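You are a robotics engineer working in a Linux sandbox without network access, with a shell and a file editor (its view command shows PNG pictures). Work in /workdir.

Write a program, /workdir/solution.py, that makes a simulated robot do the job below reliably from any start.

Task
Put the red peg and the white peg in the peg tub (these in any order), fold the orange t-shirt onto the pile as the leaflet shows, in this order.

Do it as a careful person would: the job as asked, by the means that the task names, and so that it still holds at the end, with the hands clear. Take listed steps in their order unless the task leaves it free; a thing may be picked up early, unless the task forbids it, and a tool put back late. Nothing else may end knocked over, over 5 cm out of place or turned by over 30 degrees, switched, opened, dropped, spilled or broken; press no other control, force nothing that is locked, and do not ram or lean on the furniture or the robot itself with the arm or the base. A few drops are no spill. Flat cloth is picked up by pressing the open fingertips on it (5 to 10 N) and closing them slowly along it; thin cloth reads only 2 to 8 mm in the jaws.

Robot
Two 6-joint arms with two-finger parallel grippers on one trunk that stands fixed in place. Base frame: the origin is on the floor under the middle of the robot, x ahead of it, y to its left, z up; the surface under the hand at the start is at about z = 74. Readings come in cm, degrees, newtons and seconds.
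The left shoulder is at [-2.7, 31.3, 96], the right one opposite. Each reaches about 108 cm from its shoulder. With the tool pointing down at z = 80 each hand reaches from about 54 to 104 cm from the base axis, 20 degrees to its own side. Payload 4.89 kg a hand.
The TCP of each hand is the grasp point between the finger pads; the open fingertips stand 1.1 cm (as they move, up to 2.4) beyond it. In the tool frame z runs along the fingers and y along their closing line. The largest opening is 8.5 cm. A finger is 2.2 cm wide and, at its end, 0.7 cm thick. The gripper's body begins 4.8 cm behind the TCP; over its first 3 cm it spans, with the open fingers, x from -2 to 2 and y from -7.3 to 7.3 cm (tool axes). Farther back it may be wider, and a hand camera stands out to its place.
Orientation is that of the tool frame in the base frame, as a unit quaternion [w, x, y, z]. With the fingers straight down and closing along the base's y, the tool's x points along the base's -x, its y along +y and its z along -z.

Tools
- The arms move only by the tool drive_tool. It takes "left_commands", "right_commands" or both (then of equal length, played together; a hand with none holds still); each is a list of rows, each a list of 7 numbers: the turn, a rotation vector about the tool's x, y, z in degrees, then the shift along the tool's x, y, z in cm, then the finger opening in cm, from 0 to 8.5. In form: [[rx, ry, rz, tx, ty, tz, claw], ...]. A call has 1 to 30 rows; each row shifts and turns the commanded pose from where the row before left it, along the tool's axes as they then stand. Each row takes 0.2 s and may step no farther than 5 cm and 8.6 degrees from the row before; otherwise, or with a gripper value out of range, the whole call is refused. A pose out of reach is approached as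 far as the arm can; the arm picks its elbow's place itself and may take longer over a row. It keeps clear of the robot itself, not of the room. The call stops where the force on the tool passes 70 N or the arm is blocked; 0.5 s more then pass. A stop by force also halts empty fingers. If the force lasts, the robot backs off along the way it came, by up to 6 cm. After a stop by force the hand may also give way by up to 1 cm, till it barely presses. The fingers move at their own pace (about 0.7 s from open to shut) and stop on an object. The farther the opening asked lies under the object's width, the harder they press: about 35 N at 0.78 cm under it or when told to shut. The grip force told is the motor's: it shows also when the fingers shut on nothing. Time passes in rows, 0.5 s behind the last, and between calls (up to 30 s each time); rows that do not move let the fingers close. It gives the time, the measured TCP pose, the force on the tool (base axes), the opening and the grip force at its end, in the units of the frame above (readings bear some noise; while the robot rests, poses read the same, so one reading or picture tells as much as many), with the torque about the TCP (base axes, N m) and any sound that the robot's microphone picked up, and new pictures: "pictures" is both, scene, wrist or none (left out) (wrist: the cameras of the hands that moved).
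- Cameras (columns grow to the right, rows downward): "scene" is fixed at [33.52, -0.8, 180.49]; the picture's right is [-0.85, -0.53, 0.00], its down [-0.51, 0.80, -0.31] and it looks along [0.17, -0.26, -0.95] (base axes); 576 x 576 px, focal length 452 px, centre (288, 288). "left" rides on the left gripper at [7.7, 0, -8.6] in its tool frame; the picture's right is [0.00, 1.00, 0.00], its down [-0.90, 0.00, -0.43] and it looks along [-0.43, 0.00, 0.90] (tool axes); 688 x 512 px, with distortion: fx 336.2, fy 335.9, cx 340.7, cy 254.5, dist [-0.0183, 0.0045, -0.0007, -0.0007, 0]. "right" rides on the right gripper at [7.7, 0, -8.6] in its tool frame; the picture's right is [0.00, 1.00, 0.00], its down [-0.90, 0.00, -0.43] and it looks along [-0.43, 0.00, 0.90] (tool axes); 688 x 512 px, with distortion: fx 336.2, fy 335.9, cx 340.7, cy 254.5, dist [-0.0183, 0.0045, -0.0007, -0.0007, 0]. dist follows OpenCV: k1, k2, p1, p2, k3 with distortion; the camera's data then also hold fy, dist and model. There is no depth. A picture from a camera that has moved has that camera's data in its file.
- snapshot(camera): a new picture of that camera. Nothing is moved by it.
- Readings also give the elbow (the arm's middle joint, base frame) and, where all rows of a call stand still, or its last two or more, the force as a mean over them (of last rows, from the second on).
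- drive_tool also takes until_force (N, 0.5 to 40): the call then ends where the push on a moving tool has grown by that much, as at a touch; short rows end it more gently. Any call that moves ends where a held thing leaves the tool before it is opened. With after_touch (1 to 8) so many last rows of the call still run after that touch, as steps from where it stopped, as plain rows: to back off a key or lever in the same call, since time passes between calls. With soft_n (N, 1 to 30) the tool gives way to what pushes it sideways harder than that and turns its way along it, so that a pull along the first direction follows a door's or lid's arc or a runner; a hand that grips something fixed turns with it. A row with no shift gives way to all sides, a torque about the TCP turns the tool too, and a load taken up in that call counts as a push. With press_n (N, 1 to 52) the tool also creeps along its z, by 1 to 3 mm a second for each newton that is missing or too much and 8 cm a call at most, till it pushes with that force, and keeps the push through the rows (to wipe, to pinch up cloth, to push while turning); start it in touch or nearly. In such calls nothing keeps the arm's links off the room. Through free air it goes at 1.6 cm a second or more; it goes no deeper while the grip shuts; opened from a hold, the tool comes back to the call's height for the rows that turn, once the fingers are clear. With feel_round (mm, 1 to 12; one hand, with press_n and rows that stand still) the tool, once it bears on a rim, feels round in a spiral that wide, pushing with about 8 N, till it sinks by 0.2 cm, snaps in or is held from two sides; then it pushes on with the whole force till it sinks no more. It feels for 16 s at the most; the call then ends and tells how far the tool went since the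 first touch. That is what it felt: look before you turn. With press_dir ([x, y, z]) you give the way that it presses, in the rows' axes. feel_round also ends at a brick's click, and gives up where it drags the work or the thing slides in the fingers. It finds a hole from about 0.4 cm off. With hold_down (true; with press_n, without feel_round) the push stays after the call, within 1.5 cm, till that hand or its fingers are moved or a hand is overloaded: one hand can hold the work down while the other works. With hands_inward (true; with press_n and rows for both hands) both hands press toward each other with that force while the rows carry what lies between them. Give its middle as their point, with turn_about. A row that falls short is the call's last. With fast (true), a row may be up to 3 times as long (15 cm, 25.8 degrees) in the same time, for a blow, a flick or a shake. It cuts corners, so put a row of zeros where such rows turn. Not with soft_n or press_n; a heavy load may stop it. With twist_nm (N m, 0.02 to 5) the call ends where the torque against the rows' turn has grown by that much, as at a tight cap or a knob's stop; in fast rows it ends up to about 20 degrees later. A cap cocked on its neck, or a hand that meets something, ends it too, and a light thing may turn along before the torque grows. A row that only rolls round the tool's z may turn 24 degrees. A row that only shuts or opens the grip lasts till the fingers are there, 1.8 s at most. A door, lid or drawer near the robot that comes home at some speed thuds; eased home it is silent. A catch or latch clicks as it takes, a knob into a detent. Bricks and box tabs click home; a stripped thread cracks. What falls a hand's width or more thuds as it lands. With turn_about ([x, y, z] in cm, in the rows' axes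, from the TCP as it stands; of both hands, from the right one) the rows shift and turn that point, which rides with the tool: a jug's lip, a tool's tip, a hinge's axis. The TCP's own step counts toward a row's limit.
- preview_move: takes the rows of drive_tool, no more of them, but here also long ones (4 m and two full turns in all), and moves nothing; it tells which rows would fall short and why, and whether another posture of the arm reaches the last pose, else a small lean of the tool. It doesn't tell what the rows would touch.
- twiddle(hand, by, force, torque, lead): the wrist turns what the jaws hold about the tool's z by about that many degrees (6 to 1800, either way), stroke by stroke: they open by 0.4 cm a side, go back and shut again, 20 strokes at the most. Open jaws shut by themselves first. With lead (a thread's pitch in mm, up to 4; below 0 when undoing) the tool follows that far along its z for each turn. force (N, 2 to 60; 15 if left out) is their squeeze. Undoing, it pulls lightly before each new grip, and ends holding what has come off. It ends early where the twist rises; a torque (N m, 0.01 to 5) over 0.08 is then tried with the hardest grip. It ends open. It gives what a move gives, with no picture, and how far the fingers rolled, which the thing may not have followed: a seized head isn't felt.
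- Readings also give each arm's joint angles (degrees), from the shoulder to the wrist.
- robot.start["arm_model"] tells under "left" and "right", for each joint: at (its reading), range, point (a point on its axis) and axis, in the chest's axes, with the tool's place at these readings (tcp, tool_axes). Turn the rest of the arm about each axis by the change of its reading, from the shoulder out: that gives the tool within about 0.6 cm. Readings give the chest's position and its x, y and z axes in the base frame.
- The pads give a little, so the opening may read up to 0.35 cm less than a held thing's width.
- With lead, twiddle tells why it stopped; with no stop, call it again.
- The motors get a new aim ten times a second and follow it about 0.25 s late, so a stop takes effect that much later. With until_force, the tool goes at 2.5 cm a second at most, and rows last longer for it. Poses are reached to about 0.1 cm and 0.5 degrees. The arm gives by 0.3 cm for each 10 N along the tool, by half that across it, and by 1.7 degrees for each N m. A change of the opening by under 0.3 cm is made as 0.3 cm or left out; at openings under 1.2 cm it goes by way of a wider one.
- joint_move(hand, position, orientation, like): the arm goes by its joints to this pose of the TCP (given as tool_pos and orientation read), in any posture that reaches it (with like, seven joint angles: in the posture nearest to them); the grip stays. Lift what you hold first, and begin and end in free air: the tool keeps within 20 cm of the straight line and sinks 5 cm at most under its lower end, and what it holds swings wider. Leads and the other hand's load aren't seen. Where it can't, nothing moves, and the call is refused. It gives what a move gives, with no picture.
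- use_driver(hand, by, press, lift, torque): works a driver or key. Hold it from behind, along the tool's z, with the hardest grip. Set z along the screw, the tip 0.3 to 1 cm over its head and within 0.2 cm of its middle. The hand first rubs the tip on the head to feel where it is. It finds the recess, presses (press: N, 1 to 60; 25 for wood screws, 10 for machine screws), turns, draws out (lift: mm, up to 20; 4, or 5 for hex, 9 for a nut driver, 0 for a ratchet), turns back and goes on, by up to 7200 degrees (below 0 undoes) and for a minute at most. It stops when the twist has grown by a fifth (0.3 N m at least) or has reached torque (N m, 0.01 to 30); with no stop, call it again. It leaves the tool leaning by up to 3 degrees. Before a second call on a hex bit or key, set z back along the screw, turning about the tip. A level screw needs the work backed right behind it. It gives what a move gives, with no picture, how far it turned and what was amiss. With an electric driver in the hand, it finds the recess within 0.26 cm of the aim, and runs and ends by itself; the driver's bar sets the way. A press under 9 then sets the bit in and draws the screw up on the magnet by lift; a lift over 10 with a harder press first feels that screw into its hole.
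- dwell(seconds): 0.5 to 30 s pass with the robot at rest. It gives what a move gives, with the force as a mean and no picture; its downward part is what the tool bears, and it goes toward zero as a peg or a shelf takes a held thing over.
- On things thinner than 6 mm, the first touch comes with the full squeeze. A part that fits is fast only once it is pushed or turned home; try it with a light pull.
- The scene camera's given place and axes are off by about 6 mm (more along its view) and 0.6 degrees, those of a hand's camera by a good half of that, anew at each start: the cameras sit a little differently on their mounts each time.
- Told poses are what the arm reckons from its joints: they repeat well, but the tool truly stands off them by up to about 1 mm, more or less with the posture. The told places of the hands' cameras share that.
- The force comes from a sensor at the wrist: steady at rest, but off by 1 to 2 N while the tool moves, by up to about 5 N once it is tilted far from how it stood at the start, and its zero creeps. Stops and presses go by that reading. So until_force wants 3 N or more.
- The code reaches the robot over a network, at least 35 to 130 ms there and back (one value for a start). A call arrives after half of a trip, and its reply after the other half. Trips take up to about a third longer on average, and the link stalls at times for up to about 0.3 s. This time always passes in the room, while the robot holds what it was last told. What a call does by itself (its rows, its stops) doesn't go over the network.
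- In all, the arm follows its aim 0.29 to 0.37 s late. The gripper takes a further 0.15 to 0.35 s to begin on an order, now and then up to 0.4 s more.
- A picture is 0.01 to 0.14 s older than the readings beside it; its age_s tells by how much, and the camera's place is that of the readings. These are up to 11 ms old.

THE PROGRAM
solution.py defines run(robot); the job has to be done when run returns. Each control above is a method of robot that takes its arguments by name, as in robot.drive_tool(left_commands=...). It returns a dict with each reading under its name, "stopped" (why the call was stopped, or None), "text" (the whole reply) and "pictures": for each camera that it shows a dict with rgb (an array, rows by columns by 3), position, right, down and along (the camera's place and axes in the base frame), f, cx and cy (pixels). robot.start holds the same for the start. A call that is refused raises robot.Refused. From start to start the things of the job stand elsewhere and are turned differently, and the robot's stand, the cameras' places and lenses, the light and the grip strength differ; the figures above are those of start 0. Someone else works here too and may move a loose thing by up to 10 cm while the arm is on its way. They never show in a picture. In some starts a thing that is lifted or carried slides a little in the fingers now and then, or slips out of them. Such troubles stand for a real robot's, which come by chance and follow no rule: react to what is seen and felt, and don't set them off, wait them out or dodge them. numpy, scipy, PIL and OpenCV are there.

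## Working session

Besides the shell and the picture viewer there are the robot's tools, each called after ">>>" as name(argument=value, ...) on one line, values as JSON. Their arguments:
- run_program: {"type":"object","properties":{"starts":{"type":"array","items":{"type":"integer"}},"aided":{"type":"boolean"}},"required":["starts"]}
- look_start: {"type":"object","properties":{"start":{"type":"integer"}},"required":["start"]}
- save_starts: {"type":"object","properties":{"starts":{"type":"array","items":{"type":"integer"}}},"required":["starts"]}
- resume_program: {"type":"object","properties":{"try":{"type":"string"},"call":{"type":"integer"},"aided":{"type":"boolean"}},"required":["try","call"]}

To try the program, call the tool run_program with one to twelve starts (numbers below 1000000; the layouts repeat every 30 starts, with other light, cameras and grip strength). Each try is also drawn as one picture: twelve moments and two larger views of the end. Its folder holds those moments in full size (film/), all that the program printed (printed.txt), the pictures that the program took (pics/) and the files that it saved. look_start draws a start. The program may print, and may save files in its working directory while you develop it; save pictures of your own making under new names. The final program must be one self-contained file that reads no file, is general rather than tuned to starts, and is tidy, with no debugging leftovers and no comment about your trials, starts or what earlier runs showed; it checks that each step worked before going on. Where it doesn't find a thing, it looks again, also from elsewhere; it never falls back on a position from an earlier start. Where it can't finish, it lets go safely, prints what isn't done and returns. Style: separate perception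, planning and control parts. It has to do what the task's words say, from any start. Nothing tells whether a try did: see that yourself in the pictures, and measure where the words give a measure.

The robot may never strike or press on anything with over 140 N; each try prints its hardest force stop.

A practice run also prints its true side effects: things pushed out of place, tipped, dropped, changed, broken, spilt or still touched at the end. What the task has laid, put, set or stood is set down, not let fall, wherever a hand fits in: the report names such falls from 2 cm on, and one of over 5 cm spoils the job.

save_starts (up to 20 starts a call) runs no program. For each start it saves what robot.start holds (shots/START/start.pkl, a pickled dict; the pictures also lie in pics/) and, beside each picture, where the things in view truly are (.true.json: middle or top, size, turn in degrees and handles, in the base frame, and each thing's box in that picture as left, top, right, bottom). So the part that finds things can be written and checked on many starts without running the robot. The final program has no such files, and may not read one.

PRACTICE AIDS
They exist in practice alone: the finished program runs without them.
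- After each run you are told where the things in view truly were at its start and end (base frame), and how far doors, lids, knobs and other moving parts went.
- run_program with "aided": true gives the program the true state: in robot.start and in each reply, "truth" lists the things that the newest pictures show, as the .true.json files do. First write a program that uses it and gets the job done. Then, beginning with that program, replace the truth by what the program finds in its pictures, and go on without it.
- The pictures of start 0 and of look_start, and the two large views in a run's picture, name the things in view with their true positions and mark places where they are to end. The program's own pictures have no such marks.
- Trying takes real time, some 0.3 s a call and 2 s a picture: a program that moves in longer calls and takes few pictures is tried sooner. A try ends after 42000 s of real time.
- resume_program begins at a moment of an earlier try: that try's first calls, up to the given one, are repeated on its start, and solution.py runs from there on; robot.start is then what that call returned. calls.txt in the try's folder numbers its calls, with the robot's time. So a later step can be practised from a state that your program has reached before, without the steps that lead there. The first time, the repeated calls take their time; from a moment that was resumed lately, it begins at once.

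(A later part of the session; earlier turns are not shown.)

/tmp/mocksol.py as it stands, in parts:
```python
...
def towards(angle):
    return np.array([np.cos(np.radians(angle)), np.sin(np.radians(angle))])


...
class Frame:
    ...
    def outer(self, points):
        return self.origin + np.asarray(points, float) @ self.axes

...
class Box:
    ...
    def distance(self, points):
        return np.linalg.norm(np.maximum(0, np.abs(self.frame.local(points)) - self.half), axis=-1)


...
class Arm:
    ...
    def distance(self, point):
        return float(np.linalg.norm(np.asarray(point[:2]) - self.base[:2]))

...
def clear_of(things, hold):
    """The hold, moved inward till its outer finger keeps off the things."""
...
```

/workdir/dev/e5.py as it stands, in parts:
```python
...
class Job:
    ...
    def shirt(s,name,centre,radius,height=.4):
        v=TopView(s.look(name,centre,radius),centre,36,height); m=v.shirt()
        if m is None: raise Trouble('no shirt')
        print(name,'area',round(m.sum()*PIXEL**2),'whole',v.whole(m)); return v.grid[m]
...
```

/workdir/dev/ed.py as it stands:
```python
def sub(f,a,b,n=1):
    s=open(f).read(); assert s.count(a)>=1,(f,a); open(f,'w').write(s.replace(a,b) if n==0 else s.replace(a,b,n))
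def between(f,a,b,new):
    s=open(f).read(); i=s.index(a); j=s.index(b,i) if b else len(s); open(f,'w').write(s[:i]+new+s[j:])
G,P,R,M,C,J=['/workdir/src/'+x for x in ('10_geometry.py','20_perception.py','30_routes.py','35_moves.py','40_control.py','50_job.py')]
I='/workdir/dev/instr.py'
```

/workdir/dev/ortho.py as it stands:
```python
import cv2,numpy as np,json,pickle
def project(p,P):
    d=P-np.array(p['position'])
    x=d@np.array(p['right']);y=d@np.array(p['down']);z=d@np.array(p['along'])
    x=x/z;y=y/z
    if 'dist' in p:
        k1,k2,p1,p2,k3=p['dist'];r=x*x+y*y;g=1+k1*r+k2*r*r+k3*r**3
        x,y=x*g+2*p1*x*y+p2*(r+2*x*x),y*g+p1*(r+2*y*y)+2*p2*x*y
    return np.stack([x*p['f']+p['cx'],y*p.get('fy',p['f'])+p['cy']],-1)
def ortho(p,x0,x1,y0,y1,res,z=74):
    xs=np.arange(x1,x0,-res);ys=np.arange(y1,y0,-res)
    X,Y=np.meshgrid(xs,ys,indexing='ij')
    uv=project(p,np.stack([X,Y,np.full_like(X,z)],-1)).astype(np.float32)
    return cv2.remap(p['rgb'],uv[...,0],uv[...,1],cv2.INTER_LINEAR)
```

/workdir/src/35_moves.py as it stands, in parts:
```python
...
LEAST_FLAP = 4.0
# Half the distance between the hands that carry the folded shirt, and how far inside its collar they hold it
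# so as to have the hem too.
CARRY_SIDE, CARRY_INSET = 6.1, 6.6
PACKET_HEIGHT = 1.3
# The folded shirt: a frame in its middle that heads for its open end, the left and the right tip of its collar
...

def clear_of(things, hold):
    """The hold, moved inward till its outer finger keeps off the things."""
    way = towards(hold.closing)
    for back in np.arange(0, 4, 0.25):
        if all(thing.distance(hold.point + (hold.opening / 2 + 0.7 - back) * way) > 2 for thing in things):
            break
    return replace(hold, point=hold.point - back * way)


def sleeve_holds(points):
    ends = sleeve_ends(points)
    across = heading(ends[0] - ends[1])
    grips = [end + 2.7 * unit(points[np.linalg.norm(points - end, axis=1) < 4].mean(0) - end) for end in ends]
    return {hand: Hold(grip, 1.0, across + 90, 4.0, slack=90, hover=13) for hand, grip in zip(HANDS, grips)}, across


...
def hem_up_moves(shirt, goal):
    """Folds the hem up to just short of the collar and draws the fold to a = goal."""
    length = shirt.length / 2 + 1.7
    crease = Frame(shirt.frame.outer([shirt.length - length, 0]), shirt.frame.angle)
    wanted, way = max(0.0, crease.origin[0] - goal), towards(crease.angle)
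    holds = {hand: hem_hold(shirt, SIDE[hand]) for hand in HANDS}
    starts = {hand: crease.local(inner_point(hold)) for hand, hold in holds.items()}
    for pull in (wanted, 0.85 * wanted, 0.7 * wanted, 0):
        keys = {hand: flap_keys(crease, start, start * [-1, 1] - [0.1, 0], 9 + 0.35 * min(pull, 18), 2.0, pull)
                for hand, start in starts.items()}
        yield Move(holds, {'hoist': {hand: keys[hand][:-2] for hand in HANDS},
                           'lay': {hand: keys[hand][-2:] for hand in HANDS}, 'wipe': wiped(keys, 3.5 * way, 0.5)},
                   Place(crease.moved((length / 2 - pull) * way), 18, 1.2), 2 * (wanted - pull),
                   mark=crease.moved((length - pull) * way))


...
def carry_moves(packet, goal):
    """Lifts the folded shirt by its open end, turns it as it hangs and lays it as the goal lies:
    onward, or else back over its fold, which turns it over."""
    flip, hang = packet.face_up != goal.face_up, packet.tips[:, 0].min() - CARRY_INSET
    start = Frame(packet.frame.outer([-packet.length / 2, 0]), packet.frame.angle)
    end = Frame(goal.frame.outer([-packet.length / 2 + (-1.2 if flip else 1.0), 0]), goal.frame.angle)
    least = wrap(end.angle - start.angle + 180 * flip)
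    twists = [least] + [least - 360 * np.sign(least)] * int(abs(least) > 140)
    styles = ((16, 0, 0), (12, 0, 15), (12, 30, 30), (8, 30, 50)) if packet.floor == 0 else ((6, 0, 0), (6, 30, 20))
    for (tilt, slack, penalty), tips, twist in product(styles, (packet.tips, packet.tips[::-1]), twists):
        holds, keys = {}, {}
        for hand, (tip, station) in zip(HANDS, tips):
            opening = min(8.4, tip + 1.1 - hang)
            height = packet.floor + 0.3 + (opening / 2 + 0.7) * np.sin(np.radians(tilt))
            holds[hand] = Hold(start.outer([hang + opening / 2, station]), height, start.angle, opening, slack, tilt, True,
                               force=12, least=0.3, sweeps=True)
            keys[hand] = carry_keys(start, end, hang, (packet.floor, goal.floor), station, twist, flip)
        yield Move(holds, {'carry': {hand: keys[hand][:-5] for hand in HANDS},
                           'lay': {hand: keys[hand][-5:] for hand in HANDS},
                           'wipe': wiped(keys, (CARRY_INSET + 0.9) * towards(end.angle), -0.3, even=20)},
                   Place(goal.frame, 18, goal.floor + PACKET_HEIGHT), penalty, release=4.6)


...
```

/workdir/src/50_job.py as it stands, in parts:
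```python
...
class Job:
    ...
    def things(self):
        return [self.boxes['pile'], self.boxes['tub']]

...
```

```bash
cd /workdir; for f in /tmp/replay/020_*.txt; do echo == $f; grep -i -E "packet|edges" $f | tail -n 5 | cut -c1-220; done; cat dev/replay.py | head -70; cat dev/mock2.py
```

```text
== /tmp/replay/020_start330.txt
  packet 180_right.png up False floor 0.0 [17.3, 25.3] -1.7 len 23.7 w 18.8 tips [[23.2, 6.5], [23.4, -5.7]]
  packet 198_right.png up True floor 0.0 [30.4, 37.1] 104.3 len 21.6 w 18.9 tips [[21.2, 5.8], [21.0, -6.4]]
  packet 215_right.png up True floor 4.2 [14.3, -12.6] 2.4 len 21.8 w 18.8 tips [[21.4, 6.0], [21.7, -6.2]] edges [0.1, -0.3] [-0.8, 0.2] []
== /tmp/replay/020_start333.txt
  packet 190_left.png up False floor 0.0 [8.7, 13.4] 1.6 len 24.6 w 19.0 tips [[23.3, 5.9], [22.5, -6.3]]
== /tmp/replay/020_start335.txt
  packet 164_left.png up False floor 0.0 [12.9, 26.8] 1.3 len 23.2 w 17.8 tips [[23.0, 5.6], [22.9, -6.6]]
== /tmp/replay/020_start338.txt
  packet 166_left.png up False floor 0.0 [14.2, 24.8] -4.2 len 22.9 w 18.7 tips [[22.7, 5.9], [22.7, -6.3]]
  packet 185_left.png up True floor 0.0 [14.7, 22.2] -88.5 len 21.2 w 18.2 tips [[21.0, 6.6], [20.6, -5.6]]
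  packet 202_right.png up True floor 4.2 [16.8, -9.1] 0.1 len 21.6 w 18.4 tips [[21.3, 6.1], [21.5, -6.1]] edges [1.0, 0.1] [0.4, 0.7] []
== /tmp/replay/020_start340.txt
  packet 168_left.png up False floor 0.0 [7.4, 24.4] 2.0 len 21.8 w 19.8 tips [[22.9, 6.2], [22.3, -6.0]]
== /tmp/replay/020_start343.txt
  packet 164_right.png up False floor 0.0 [14.5, 19.7] -2.3 len 21.5 w 17.8 tips [[21.2, 6.0], [21.4, -6.2]]
  packet 181_right.png up True floor 0.0 [14.6, 27.2] 98.1 len 20.6 w 18.0 tips [[20.3, 5.9], [19.7, -6.3]]
  packet 198_right.png up True floor 4.2 [15.5, -11.3] 5.9 len 20.1 w 18.1 tips [[20.0, 6.0], [19.5, -6.2]] edges [2.3, 0.1] [0.3, 0.3] []
  packet 216_right.png up True floor 4.2 [15.5, -11.4] 3.8 len 20.0 w 18.4 tips [[19.8, 6.0], [19.0, -6.2]] edges [2.3, 0.0] [0.4, 0.4] []
  packet 233_right.png up True floor 4.2 [14.4, -11.5] 4.2 len 19.4 w 18.5 tips [[19.3, 5.7], [18.8, -6.5]] edges [1.5, -0.1] [-1.0, 0.4] []
== /tmp/replay/020_start345.txt
  packet 170_left.png up False floor 0.0 [7.6, 24.4] -1.2 len 22.3 w 19.2 tips [[23.2, 6.1], [23.0, -6.1]]
  packet 189_left.png up True floor 0.0 [13.8, 18.0] -84.7 len 21.4 w 19.9 tips [[21.3, 5.9], [21.1, -6.3]]
  packet 205_right.png up True floor 4.2 [16.7, -12.3] 12.3 len 22.3 w 20.6 tips [[22.2, 5.9], [22.1, -6.3]] edges [1.1, -2.6] [0.6, -0.1] ['its edges are off those of the pile']
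  packet 223_right.png up True floor 4.2 [15.9, -11.8] 11.7 len 22.0 w 20.6 tips [[21.5, 6.1], [21.8, -6.1]] edges [0.5, -2.0] [-0.2, 0.5] ['its size is not that of the pile']
== /tmp/replay/020_start348.txt
  packet 178_left.png up False floor 0.0 [7.5, 12.3] 0.6 len 22.3 w 18.0 tips [[23.2, 6.0], [22.9, -6.2]]
  packet 198_right.png up True floor 4.2 [15.5, -8.1] -0.8 len 20.7 w 19.0 tips [[20.4, 6.7], [20.6, -5.5]] edges [1.2, 0.6] [-0.6, 1.6] []
== /tmp/replay/020_start353.txt
== /tmp/replay/020_start355.txt
  packet 206_left.png up False floor 0.0 [6.7, 12.1] -1.4 len 21.5 w 19.6 tips [[22.7, 6.6], [22.3, -5.6]]
  packet 225_right.png up True floor 4.2 [15.9, -7.5] 0.1 len 20.6 w 19.6 tips [[18.9, 5.5], [20.5, -6.7]] edges [1.8, 0.0] [-0.2, 2.0] []
"replays an unaided try on its saved pictures with a kinematic robot; saves pictures in the work frame"
import sys,pickle,json,glob,os,numpy as np,cv2,time
from scipy.spatial.transform import Rotation as Rot
class Done(BaseException): pass
class Replay:
    class Refused(Exception): pass
    def __init__(s,d):
        n=int(d.split('start')[1]); p=f'/workdir/shots/{n}/start.pkl'
        s.start=pickle.load(open(p if os.path.exists(p) else f'/workdir/shots/{n%30}/start.pkl','rb')); s.st=dict(s.start)
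        s.files=[f for f in sorted(glob.glob(d+'/pics/*.png')) if not os.path.basename(f).startswith('000')]; s.k=0
    def preview_move(s,**k): return dict(text='')
    def drive_tool(s,**k):
        s.st=dict(s.st)
        for h in ('left','right'):
            if not k.get(h+'_commands'): continue
            q=s.st[h+'_orientation']; p=np.array(s.st[h+'_tool_pos']);R=Rot.from_quat([*q[1:],q[0]]).as_matrix()
            for r in k[h+'_commands']: p=p+R@r[3:6];R=R@Rot.from_rotvec(r[:3],degrees=True).as_matrix()
            q=Rot.from_matrix(R).as_quat(); s.st[h+'_tool_pos']=p.tolist(); s.st[h+'_orientation']=[q[3],*q[:3]]; s.st[h+'_width']=1.8 if r[6]==.8 else max(.4,r[6])
        s.st['stopped']=None; return s.st
    def snapshot(s,camera):
        if s.k>=len(s.files): raise Done
        f=s.files[s.k]; s.k+=1; s.last=f
        if camera not in os.path.basename(f): print('   !! asked',camera,'got',os.path.basename(f))
        p=json.load(open(f[:-3]+'json')); p['rgb']=cv2.imread(f)[...,::-1].copy()
        return dict(pictures={camera:p})
def replay(d,src=None,out=None):
    M={'__name__':'__main__'}; exec(compile(open(src or d+'/solution.py').read(),'sol','exec'),M); r=Replay(d); R=lambda x,n=1:np.round(np.asarray(x,float),n).tolist()
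    rec=[]; tag=['']; J,H=M['Job'],M['Hands']
    def wrap(C,n,f): g=getattr(C,n); setattr(C,n,lambda s,*a,**k:f(g,s,*a,**k))
    def pic(g,s,c):
        p=g(s,c); rec.append(('pic',tag[0],os.path.basename(r.last),p)); return p
    wrap(H,'picture',pic)
    for n,t in dict(stow_pegs='peg',lay_flat='flat',fold_sides='side',fold_hem='hem',stack='stack').items():
        def f(g,s,*a,t=t): tag[0]=t; print('--',t); return g(s,*a)
        wrap(J,n,f)
    def appr(g,s,moves):
        st=s.hands.spots(); moves=list(moves); p=g(s,moves); rec.append(('plan',tag[0],st,dict(p.legs),{k:(b.frame.origin,b.frame.angle,b.half,b.height) for k,b in s.boxes.items()},(s.hands.frame.origin,s.hands.frame.angle)))
        if tag[0]!='peg': print('  plan',os.path.basename(r.last),'cost',R(p.cost),'pen',R(p.move.penalty),{h[0]:(R(v[-1]),R(p.move.holds[h].closing,0)) for h,v in p.legs['down'].items()},'to',R([*p.move.result.frame.origin,p.move.result.frame.angle]))
        return p
    wrap(J,'approach',appr)
    def meas(g,s,*a):
        o=g(s,*a); print('  meas',os.path.basename(r.last),R(o.frame.origin),R(o.frame.angle),'len',R(o.length),'w',R(o.width),'L',R(o.edge(1,np.arange(2,40,5))),'R',R(o.edge(-1,np.arange(2,40,5)))); return o
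    wrap(J,'measure',meas)
    def pk(g,s):
        p,o=g(s); pile=s.boxes['pile']; q=pile.frame.local(o.frame.outer(o.points))
        print('  packet',os.path.basename(r.last),'up',p.face_up,'floor',p.floor,R(p.frame.origin),R(p.frame.angle),'len',R(o.length),'w',R(o.width),'tips',R(p.tips),*(['edges',R(q.min(0)+pile.half),R(q.max(0)-pile.half),M['faults'](o,pile)] if p.floor else [])); return p,o
    wrap(J,'see_packet',pk)
    def pile(g,s):
        p=g(s); print('  pile',R(p.frame.origin),R(p.frame.angle),R(2*p.half),'tub',R(s.boxes['tub'].frame.origin) if 'tub' in s.boxes else ''); return p
    wrap(J,'see_pile',pile)
    try: M['run'](r)
    except Done: print('pictures used up')
    pickle.dump(rec,open(out or '/tmp/replay/'+os.path.basename(d)+'.pkl','wb'))
if __name__=='__main__':
    os.makedirs('/tmp/replay',exist_ok=True)
    for a in sys.argv[1:]:
        d=f'/workdir/runs/{a}'; sys.stdout=open(f'/tmp/replay/{a}.txt','w',buffering=1); replay(d)
"kinematic mock with drawn pictures"
import sys,pickle,json,numpy as np,os,cv2,time
sys.path.insert(0,'/workdir/dev')
from scipy.spatial.transform import Rotation as Rot
from ortho import project
import arm
LL=pickle.load(open('/workdir/dev/layouts.pkl','rb'))
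HALF=[(0,15.75),(24.7,15.75),(24.3,19.7),(32.3,23.3),(38.2,13),(42,4.3),(40.7,0)]
STRIP=[(0,9.4),(39.5,9.4),(42,4.3),(40.7,0)]
def sym(h,g=None): return np.array(h+[(a,-b) for a,b in (g or h)[::-1]],float)
class Mock:
    class Refused(Exception): pass
    def __init__(s,i,M):
        s.start=pickle.load(open(f'/workdir/shots/{i}/start.pkl','rb')); s.l=l=LL[i%30]; T=l['T']; s.M=M; s.i=i; s.st=dict(s.start); Frame=M['Frame']
        s.F=Frame(l['u']*l['a0']+l['v']*l['b0'],l['th']); fr=lambda o,d=0:Frame(np.array(o['centre'][:2]),o['yaw']+d)
        s.pile=fr(T['pile'],90); s.tub=fr(T['peg tub']) if 'peg tub' in T else Frame(s.F.outer([42,-4]),l['th']-95)
        s.pegs={c:[fr(T[c+' peg']) if c+' peg' in T else Frame(s.pile.outer([d,0]),s.pile.angle+80),5.5] for c,d in (('red',-3),('white',4))}
        A,B=[np.array(c[:2]) for c in T['orange t-shirt']['own_corners'][2:]]; d=(A-B)/20.5; n=np.array([-d[1],d[0]])
        s.shirt=np.array([A+2*d+n,A+2*d-n,(A+B)/2-9*n,B-2*d-n,B-2*d+n,(A+B)/2+9*n]); s.z=.8; s.sides=[HALF,HALF]
    def preview_move(s,**k): return dict(text='every row is in reach')
    def planned(s,p,job): s.job=job
    def done(s,p,H):
        M=s.M; tag=M['SHORT'].get(M['TAG'][0],M['TAG'][0]); R=p.move.result.frame; R=M['Frame'](R.outer([-{'s1':10*('spread' in p.legs),'s2':20,'s3':21,'s3t':21,'s4':11.2,'s5':11.2,'s6':11.2}.get(tag,0),0]),R.angle); out=lambda q:H.frame.outer(R.outer(q)); s.z=.5
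        if tag=='peg':
            h,=p.move.holds; c=min(s.pegs,key=lambda c:np.linalg.norm(s.pegs[c][0].origin-H.frame.outer(p.move.holds[h].point)))
            s.pegs[c]=[M['Frame'](out([0,0]),s.tub.angle),1.7]; s.z=.8
        elif tag=='s1':
            if 'spread' in p.legs: s.shirt=out(sym([(1.5,15.5),(0,14.5),(1,0)][::-1]+[(11,16),(16,22),(18,20),(17,0)]))
            else: s.shirt=s.shirt-s.shirt.mean(0)+out([0,0])
        elif tag=='s2': s.shirt=out(sym(HALF))
        elif tag=='s3':
            P=[R.local(k.point) for k in p.move.holds.values()]; side=int(s.sides[1] is not HALF and not getattr(s,'part',0)==-1)
            k=0 if side else 1
            if len(P)==1 and not getattr(s,'part',0):
                s.sides[k]=[(0,9.4),(10,9.4),(22,15),(24.3,17.7),(32.3,21.3),(38.2,13),(42,4.3),(40.7,0)] if P[0][0]<8 else [(0,5),(1.5,15.2),(6,15),(24,9.6),(39.5,9.4),(42,4.3),(40.7,0)]; s.part=-1 if k else 1
            else: s.sides[k]=STRIP if len(P)==2 else [(0,9.4),(16,11.4),(30,9.4),(39.5,9.4),(42,4.3),(40.7,0)]; s.part=0
            s.shirt=out(sym(*s.sides))
        elif tag=='s3t': s.sides=[x if x is HALF else STRIP for x in s.sides]; s.shirt=out(sym(*s.sides))
        elif tag=='s4': s.shirt=out(sym([(0,9.6),(20,9.6),(22.5,4.3),(21.2,0)])); s.z=1.3
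        elif tag in('s5','s6'):
            d=np.array(eval(os.environ.get('OFF','0,0')))*(tag=='s5'); s.shirt=out(d+sym([(0,9.6),(20,9.6),(22.5,4.3),(21.2,0)])); s.z=p.move.result.height
            if s.z>4 or M['V'].get('early',True): s.cat=out(d+sym([(0,3),(9,4)]))
    def drive_tool(s,**k):
        s.st=dict(s.st); n=0; M=s.M; tr={}
        for h in ('left','right'):
            q=s.st[h+'_orientation']; p=np.array(s.st[h+'_tool_pos']);R=Rot.from_quat([*q[1:],q[0]]).as_matrix(); m=3 if k.get('fast') else 1
            rows=k.get(h+'_commands') or [[0]*6+[s.st[h+'_width']]]*len(k.get('left_commands') or k['right_commands']); n=len(rows); assert 1<=n<=30; tr[h]=[]
            for r in rows:
                assert np.linalg.norm(r[:3])<=8.6*m and np.linalg.norm(r[3:6])<=5*m and 0<=r[6]<=8.5,r
                p=p+R@r[3:6];R=R@Rot.from_rotvec(r[:3],degrees=True).as_matrix(); tr[h].append((p,R))
            q=Rot.from_matrix(R).as_quat(); s.st[h+'_tool_pos']=p.round(2).tolist(); s.st[h+'_orientation']=[q[3],*q[:3]]; s.st[h+'_width']=1.8 if r[6]==.8 else max(.4,r[6])
        for a,b in zip(tr['left'],tr['right']):
            A,B=arm.chain('left',*a),arm.chain('right',*b); g=arm.gap(A,B) if np.linalg.norm(a[0]-b[0])<45 else (99,)
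            if g[0]<.8 or max(A['D'],B['D'])>81.2 or min(A['D'],B['D'])<19 or max(abs(A['roll']),abs(B['roll']))>172: print('  layout',s.i,M['TAG'][0],'t',round(s.st['time'],1),'gap',np.round(g,1),[(round(c['D'],1),round(c['roll'])) for c in (A,B)]); break
        s.st['time']+=n*.2+.6; s.st['stopped']=None; s.st['text']=''
        return s.st
    def snapshot(s,camera):
        p=dict(s.start['pictures'][camera]); M=s.M
        if camera!='scene':
            q=s.st[camera+'_orientation']; R=Rot.from_quat([*q[1:],q[0]]).as_matrix()
            p.update(position=np.array(s.st[camera+'_tool_pos'])+R@[7.7,0,-8.6],right=R[:,1],down=R@[-.9026,0,-.4306],along=R@[-.4306,0,.9026])
        im=np.full_like(p['rgb'],(170,170,170)); q={k:v for k,v in p.items() if k!='dist'}
        def draw(poly,z,col):
            P=np.column_stack([poly,[74+z]*len(poly)]); P=np.concatenate([np.linspace(a,b,30) for a,b in zip(P,np.roll(P,-1,0))])
            P=P[(P-p['position'])@np.array(p['along'])>3]
            if len(P): cv2.fillPoly(im,[np.int32(project(q,P)*8)],col,cv2.LINE_AA,3)
        box=lambda a,b:np.array([[a,b],[a,-b],[-a,-b],[-a,b]])
        draw(s.F.outer(box(42,65)+[42,20]),0,(160,190,160)); draw(s.pile.outer(box(10.65,8.9)),4.2,(50,90,170)); draw(s.tub.outer(box(7,5.5)),5,(220,190,40))
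        draw(s.shirt,s.z,(220,120,50))
        if hasattr(s,'cat'): draw(s.cat,s.z,(230,225,220))
        for c,(f,z) in s.pegs.items(): draw(f.outer(M['PEG_OUTLINE']),z,(200,40,40) if c=='red' else (240,240,235))
        p['rgb']=im
        if os.environ.get('PICS'): cv2.imwrite(f"m{M['NPIC'][0]+1:03d}.png",im[...,::-1])
        return dict(s.st,pictures={camera:p})
for i in sys.argv[1:]:
    os.makedirs(f'/tmp/mock/{i}',exist_ok=True); os.chdir(f'/tmp/mock/{i}'); t=time.time()
    M={'__name__':'__main__'}; exec(compile(open('/tmp/mocksol.py').read(),'/tmp/mocksol.py','exec'),M); M['V'].update(eval(os.environ.get('V','{}')))
    m=Mock(int(i),M); M['MOCK'].append(m); M['run'](m); log=open('log.txt').read().splitlines()
    plans=' '.join(w[1]+':'+(w[4]+('/'+w[6] if float(w[6]) else '') if w[3]=='cost' else 'NONE')+(f'({w[-1]})' if float(w[-1][:-1])>8 else '') for w in (l.split() for l in log if l.startswith('   plan')))
    print(i,'t',round(m.st['time']),'cpu',round(time.time()-t),plans,*['\n     '+l for l in log if not l.startswith((' ','AIM','MEAS','PILE','PEG','LAYOUT','END'))],*(['\n'+l for l in log[-8:]] if any('Traceback' in l for l in log) else []),flush=True)
```

```bash
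cd /workdir; tail -n 40 /tmp/replay/020_start353.txt | cut -c1-220; tail -n 12 /tmp/replay/020_start333.txt | cut -c1-300; cat runs/020*333*/printed.txt 2>/dev/null | head; ls runs | tail -n 14
```

```text
  pile [14.9, -10.1] -0.4 [22.2, 18.4] tub 
-- peg
  pile [14.7, -10.2] 0.0 [22.3, 18.3] tub [39.7, -3.1]
-- flat
  plan 069_right.png cost 13.8 pen 0.0 {'l': ([8.2, 45.1, 1.0, 125.5, 2.3, -3.3], 216.0), 'r': ([20.0, 30.3, 1.0, 125.5, -20.9, 29.3], 216.0)} to [18.0, 27.9, 0.0]
  plan 086_left.png cost 57.9 pen 0.0 {'l': ([11.7, 41.4, 0.7, 85.1, 0.0, 0.0], 175.0), 'r': ([9.5, 16.1, 0.7, 85.1, 0.0, 0.0], 175.0)} to [24.0, 27.9, 0.0]
-- side
  plan 113_left.png cost 5.1 pen 0.0 {'r': ([35.4, 7.6, 0.7, 0.1, -0.0, 5.0], 270.0), 'l': ([5.3, 12.7, 0.7, 0.1, -0.0, 5.0], 270.0)} to [24.0, 13.8, 0.1]
  meas 136_left.png [2.3, 25.7] 3.3 len 43.3 w 31.7 L [15.9, 15.9, 15.8, 15.9, 16.0, 17.9, 20.2, 19.1] R [14.5, 15.4, 15.7, 16.0, 16.1, 22.0, 24.7, 18.5]
  plan 136_left.png cost 5.0 pen 0.0 {'r': ([35.4, 7.5, 0.7, 2.7, -0.2, 5.0], 273.0), 'l': ([5.2, 12.2, 0.7, 2.7, -0.2, 5.0], 273.0)} to [24.6, 13.2, 2.7]
  meas 158_left.png [2.3, 24.7] 4.7 len 43.2 w 31.7 L [15.8, 16.0, 15.8, 15.9, 15.9, 17.9, 20.3, 19.3] R [14.5, 15.4, 15.8, 16.0, 16.2, 22.2, 24.8, 18.2]
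  plan 158_left.png cost 5.0 pen 0.0 {'r': ([35.8, 7.1, 0.7, 4.0, -0.3, 5.0], 274.0), 'l': ([5.5, 11.2, 0.7, 4.0, -0.3, 5.0], 274.0)} to [24.8, 12.7, 4.0]
  meas 180_left.png [2.2, 23.8] 5.9 len 43.3 w 31.8 L [15.8, 15.9, 15.8, 15.9, 16.0, 17.8, 20.6, 19.3] R [14.8, 15.5, 15.8, 16.1, 16.2, 22.2, 24.7, 18.5]
  plan 180_left.png cost 5.0 pen 0.0 {'r': ([36.1, 7.0, 0.7, 5.2, -0.4, 5.0], 275.0), 'l': ([5.6, 10.1, 0.7, 5.2, -0.4, 5.0], 275.0)} to [25.0, 12.3, 5.2]
  meas 201_left.png [2.0, 22.8] 7.2 len 43.2 w 31.9 L [15.8, 16.0, 15.9, 15.9, 15.9, 18.1, 20.7, 19.1] R [14.5, 15.5, 15.9, 16.2, 16.4, 22.5, 24.9, 18.6]
Not done: fold the shirt onto the pile (folding a side in did not work).
  meas 149_left.png [1.2, 14.3] 3.9 len 41.8 w 20.5 L [7.7, 15.4, 12.8, 10.7, 9.7, 8.6, 9.7, 10.3] R [7.4, 8.9, 9.0, 8.8, 8.7, 8.7, 9.0, 9.1]
  plan 149_left.png cost 1.9 pen 0.0 {'l': ([6.4, 29.3, 0.7, 3.9, 0.3, -5.0], 94.0)} to [22.0, 15.7, 3.9]
  meas 163_left.png [-0.4, 14.3] 3.7 len 43.4 w 17.9 L [7.3, 8.8, 9.2, 9.1, 9.0, 9.3, 9.8, 10.0] R [7.6, 9.1, 8.8, 8.8, 8.9, 8.8, 9.1, 9.2]
-- hem
  meas 166_left.png [-0.4, 14.3] 4.4 len 43.5 w 18.0 L [7.5, 8.9, 9.1, 9.0, 8.8, 9.0, 9.4, 9.6] R [7.6, 9.2, 8.9, 8.9, 9.1, 9.1, 9.5, 9.5]
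  plan 166_left.png cost 6.1 pen 0.0 {'l': ([0.8, 20.7, 1.0, -85.6, 5.6, -7.6], 184.0), 'r': ([0.6, 8.4, 1.0, 94.4, 4.4, 8.4], 184.0)} to [6.3, 14.8, 4.4]
  meas 183_left.png [-3.6, 13.2] 1.1 len 23.9 w 18.8 L [9.0, 9.1, 9.4, 9.5, 9.2, nan, nan, nan] R [8.8, 9.5, 9.4, 9.5, 7.6, nan, nan, nan]
-- stack
  pile [15.8, -10.2] 8.4 [23.0, 19.0] tub [41.0, -4.3]
  packet 190_left.png up False floor 0.0 [8.7, 13.4] 1.6 len 24.6 w 19.0 tips [[23.3, 5.9], [22.5, -6.3]]
  plan 190_left.png cost 65.2 pen 0.0 {'l': ([16.9, 19.6, 1.7, -88.4, -16.2, 7.6], 2.0), 'r': ([16.9, 7.4, 1.6, -88.4, -17.0, 35.5], 2.0)} to [15.8, -10.2, 8.4]
pictures used up
Not done: fold the shirt onto the pile (the left hand fell short).
The hands could not be drawn back (the left hand fell short).
019_start327
019_start329
020_start330
020_start333
020_start335
020_start338
020_start340
020_start343
020_start345
020_start348
020_start350
020_start353
020_start355
020_start358
```

```bash
cd /workdir; cat > /tmp/e21.py <<'EOF'
from ed import *
# tub clearance
between(M,'def clear_of(','def sleeve_holds','''def clear_of(things, hold):
    """The hold, moved inward till its outer finger and that finger's links keep off the things."""
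    way = towards(hold.closing)
    bulk = hold.point + np.outer(hold.opening / 2 + np.array([0.7, 2.5]), way)
    for back in np.arange(0, 5.1, 0.25):
        if all(thing.distance(bulk - back * way).min() > 1.8 for thing in things):
            break
    return replace(hold, point=hold.point - back * way)


''')
# length
sub(M,'length = shirt.length / 2 + 1.7','length = shirt.length / 2 + 2.1')
sub(M,'''# Half the distance between the hands that carry the folded shirt, and how far inside its collar they hold it
# so as to have the hem too.
CARRY_SIDE, CARRY_INSET = 6.1, 6.6
''','''# Half the distance between the hands that carry the folded shirt.
CARRY_SIDE = 6.1
''')
sub(M,'''    onward, or else back over its fold, which turns it over."""
    flip, hang = packet.face_up != goal.face_up, packet.tips[:, 0].min() - CARRY_INSET
''','''    onward, or else back over its fold, which turns it over. The longer it is, the farther inside lies its hem."""
    inset = 6.9
    flip, hang = packet.face_up != goal.face_up, packet.tips[:, 0].min() - inset
''')
EOF
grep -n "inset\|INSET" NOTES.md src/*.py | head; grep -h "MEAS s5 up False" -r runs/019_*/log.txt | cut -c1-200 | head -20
```

```text
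src/35_moves.py:15:CARRY_SIDE, CARRY_INSET = 6.1, 6.6
src/35_moves.py:230:    flip, hang = packet.face_up != goal.face_up, packet.tips[:, 0].min() - CARRY_INSET
src/35_moves.py:246:                           'wipe': wiped(keys, (CARRY_INSET + 0.9) * towards(end.angle), -0.3, even=20)},
MEAS s5 up False floor 0.0 at [17.2, 28.4] -0.2 off goal [1.9, 1.2] -0.1 len 23.4 tips [[23.3, 6.2], [23.1, -6.0]] 
MEAS s5 up False floor 0.0 at [13.6, 10.3] 8.1 off goal [3.6, 2.1] -0.3 len 23.1 tips [[22.5, 6.0], [23.0, -6.2]] 
MEAS s5 up False floor 0.0 at [17.0, 23.7] -3.0 off goal [2.1, -0.7] 1.5 len 22.8 tips [[22.7, 6.0], [22.6, -6.2]] 
MEAS s5 up False floor 0.0 at [8.2, 11.5] -0.8 off goal [1.8, 1.0] -1.9 len 22.9 tips [[22.9, 6.3], [22.9, -5.9]] 
MEAS s5 up False floor 0.0 at [15.6, 25.1] -3.9 off goal [2.7, 0.4] -6.0 len 21.9 tips [[21.5, 5.6], [21.8, -6.6]] 
MEAS s5 up False floor 0.0 at [8.2, 10.2] -1.1 off goal [2.3, -0.1] 0.4 len 23.3 tips [[22.4, 6.3], [22.9, -5.9]] 
MEAS s5 up False floor 0.0 at [17.5, 23.3] 4.0 off goal [2.2, -1.5] 0.0 len 22.8 tips [[22.7, 5.8], [22.0, -6.4]] 
MEAS s5 up False floor 0.0 at [17.1, 33.6] -2.0 off goal [1.7, 1.8] -1.3 len 23.5 tips [[23.3, 6.0], [23.0, -6.2]] 
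MEAS s5 up False floor 0.0 at [17.1, 33.6] -2.0 off goal [1.7, 1.8] -1.3 len 23.5 tips [[23.3, 6.0], [23.0, -6.2]] 
MEAS s5 up False floor 0.0 at [17.1, 33.6] -2.0 off goal [1.7, 1.8] -1.3 len 23.5 tips [[23.3, 6.0], [23.0, -6.2]] 
MEAS s5 up False floor 0.0 at [17.1, 33.6] -2.0 off goal [1.7, 1.8] -1.3 len 23.5 tips [[23.3, 6.0], [23.0, -6.2]] 
MEAS s5 up False floor 0.0 at [17.1, 33.6] -2.0 off goal [1.7, 1.8] -1.3 len 23.5 tips [[23.3, 6.0], [23.0, -6.2]] 
MEAS s5 up False floor 0.0 at [17.1, 33.6] -2.0 off goal [1.7, 1.8] -1.3 len 23.4 tips [[23.3, 6.0], [23.0, -6.2]] 
MEAS s5 up False floor 0.0 at [9.5, 26.7] -4.2 off goal [2.5, 0.3] -0.6 len 23.7 tips [[23.0, 6.3], [22.5, -5.9]] 
MEAS s5 up False floor 0.0 at [18.9, 14.3] -6.8 off goal [4.5, 0.3] -8.6 len 24.0 tips [[23.8, 6.7], [23.4, -5.5]] 
MEAS s5 up False floor 0.0 at [13.0, 28.3] 0.0 off goal [1.7, 0.5] -0.6 len 23.0 tips [[22.9, 6.0], [22.3, -6.2]] 
MEAS s5 up False floor 0.0 at [13.3, 8.5] 14.4 off goal [2.0, 0.5] 2.6 len 22.7 tips [[22.4, 6.2], [22.6, -6.0]] 
```

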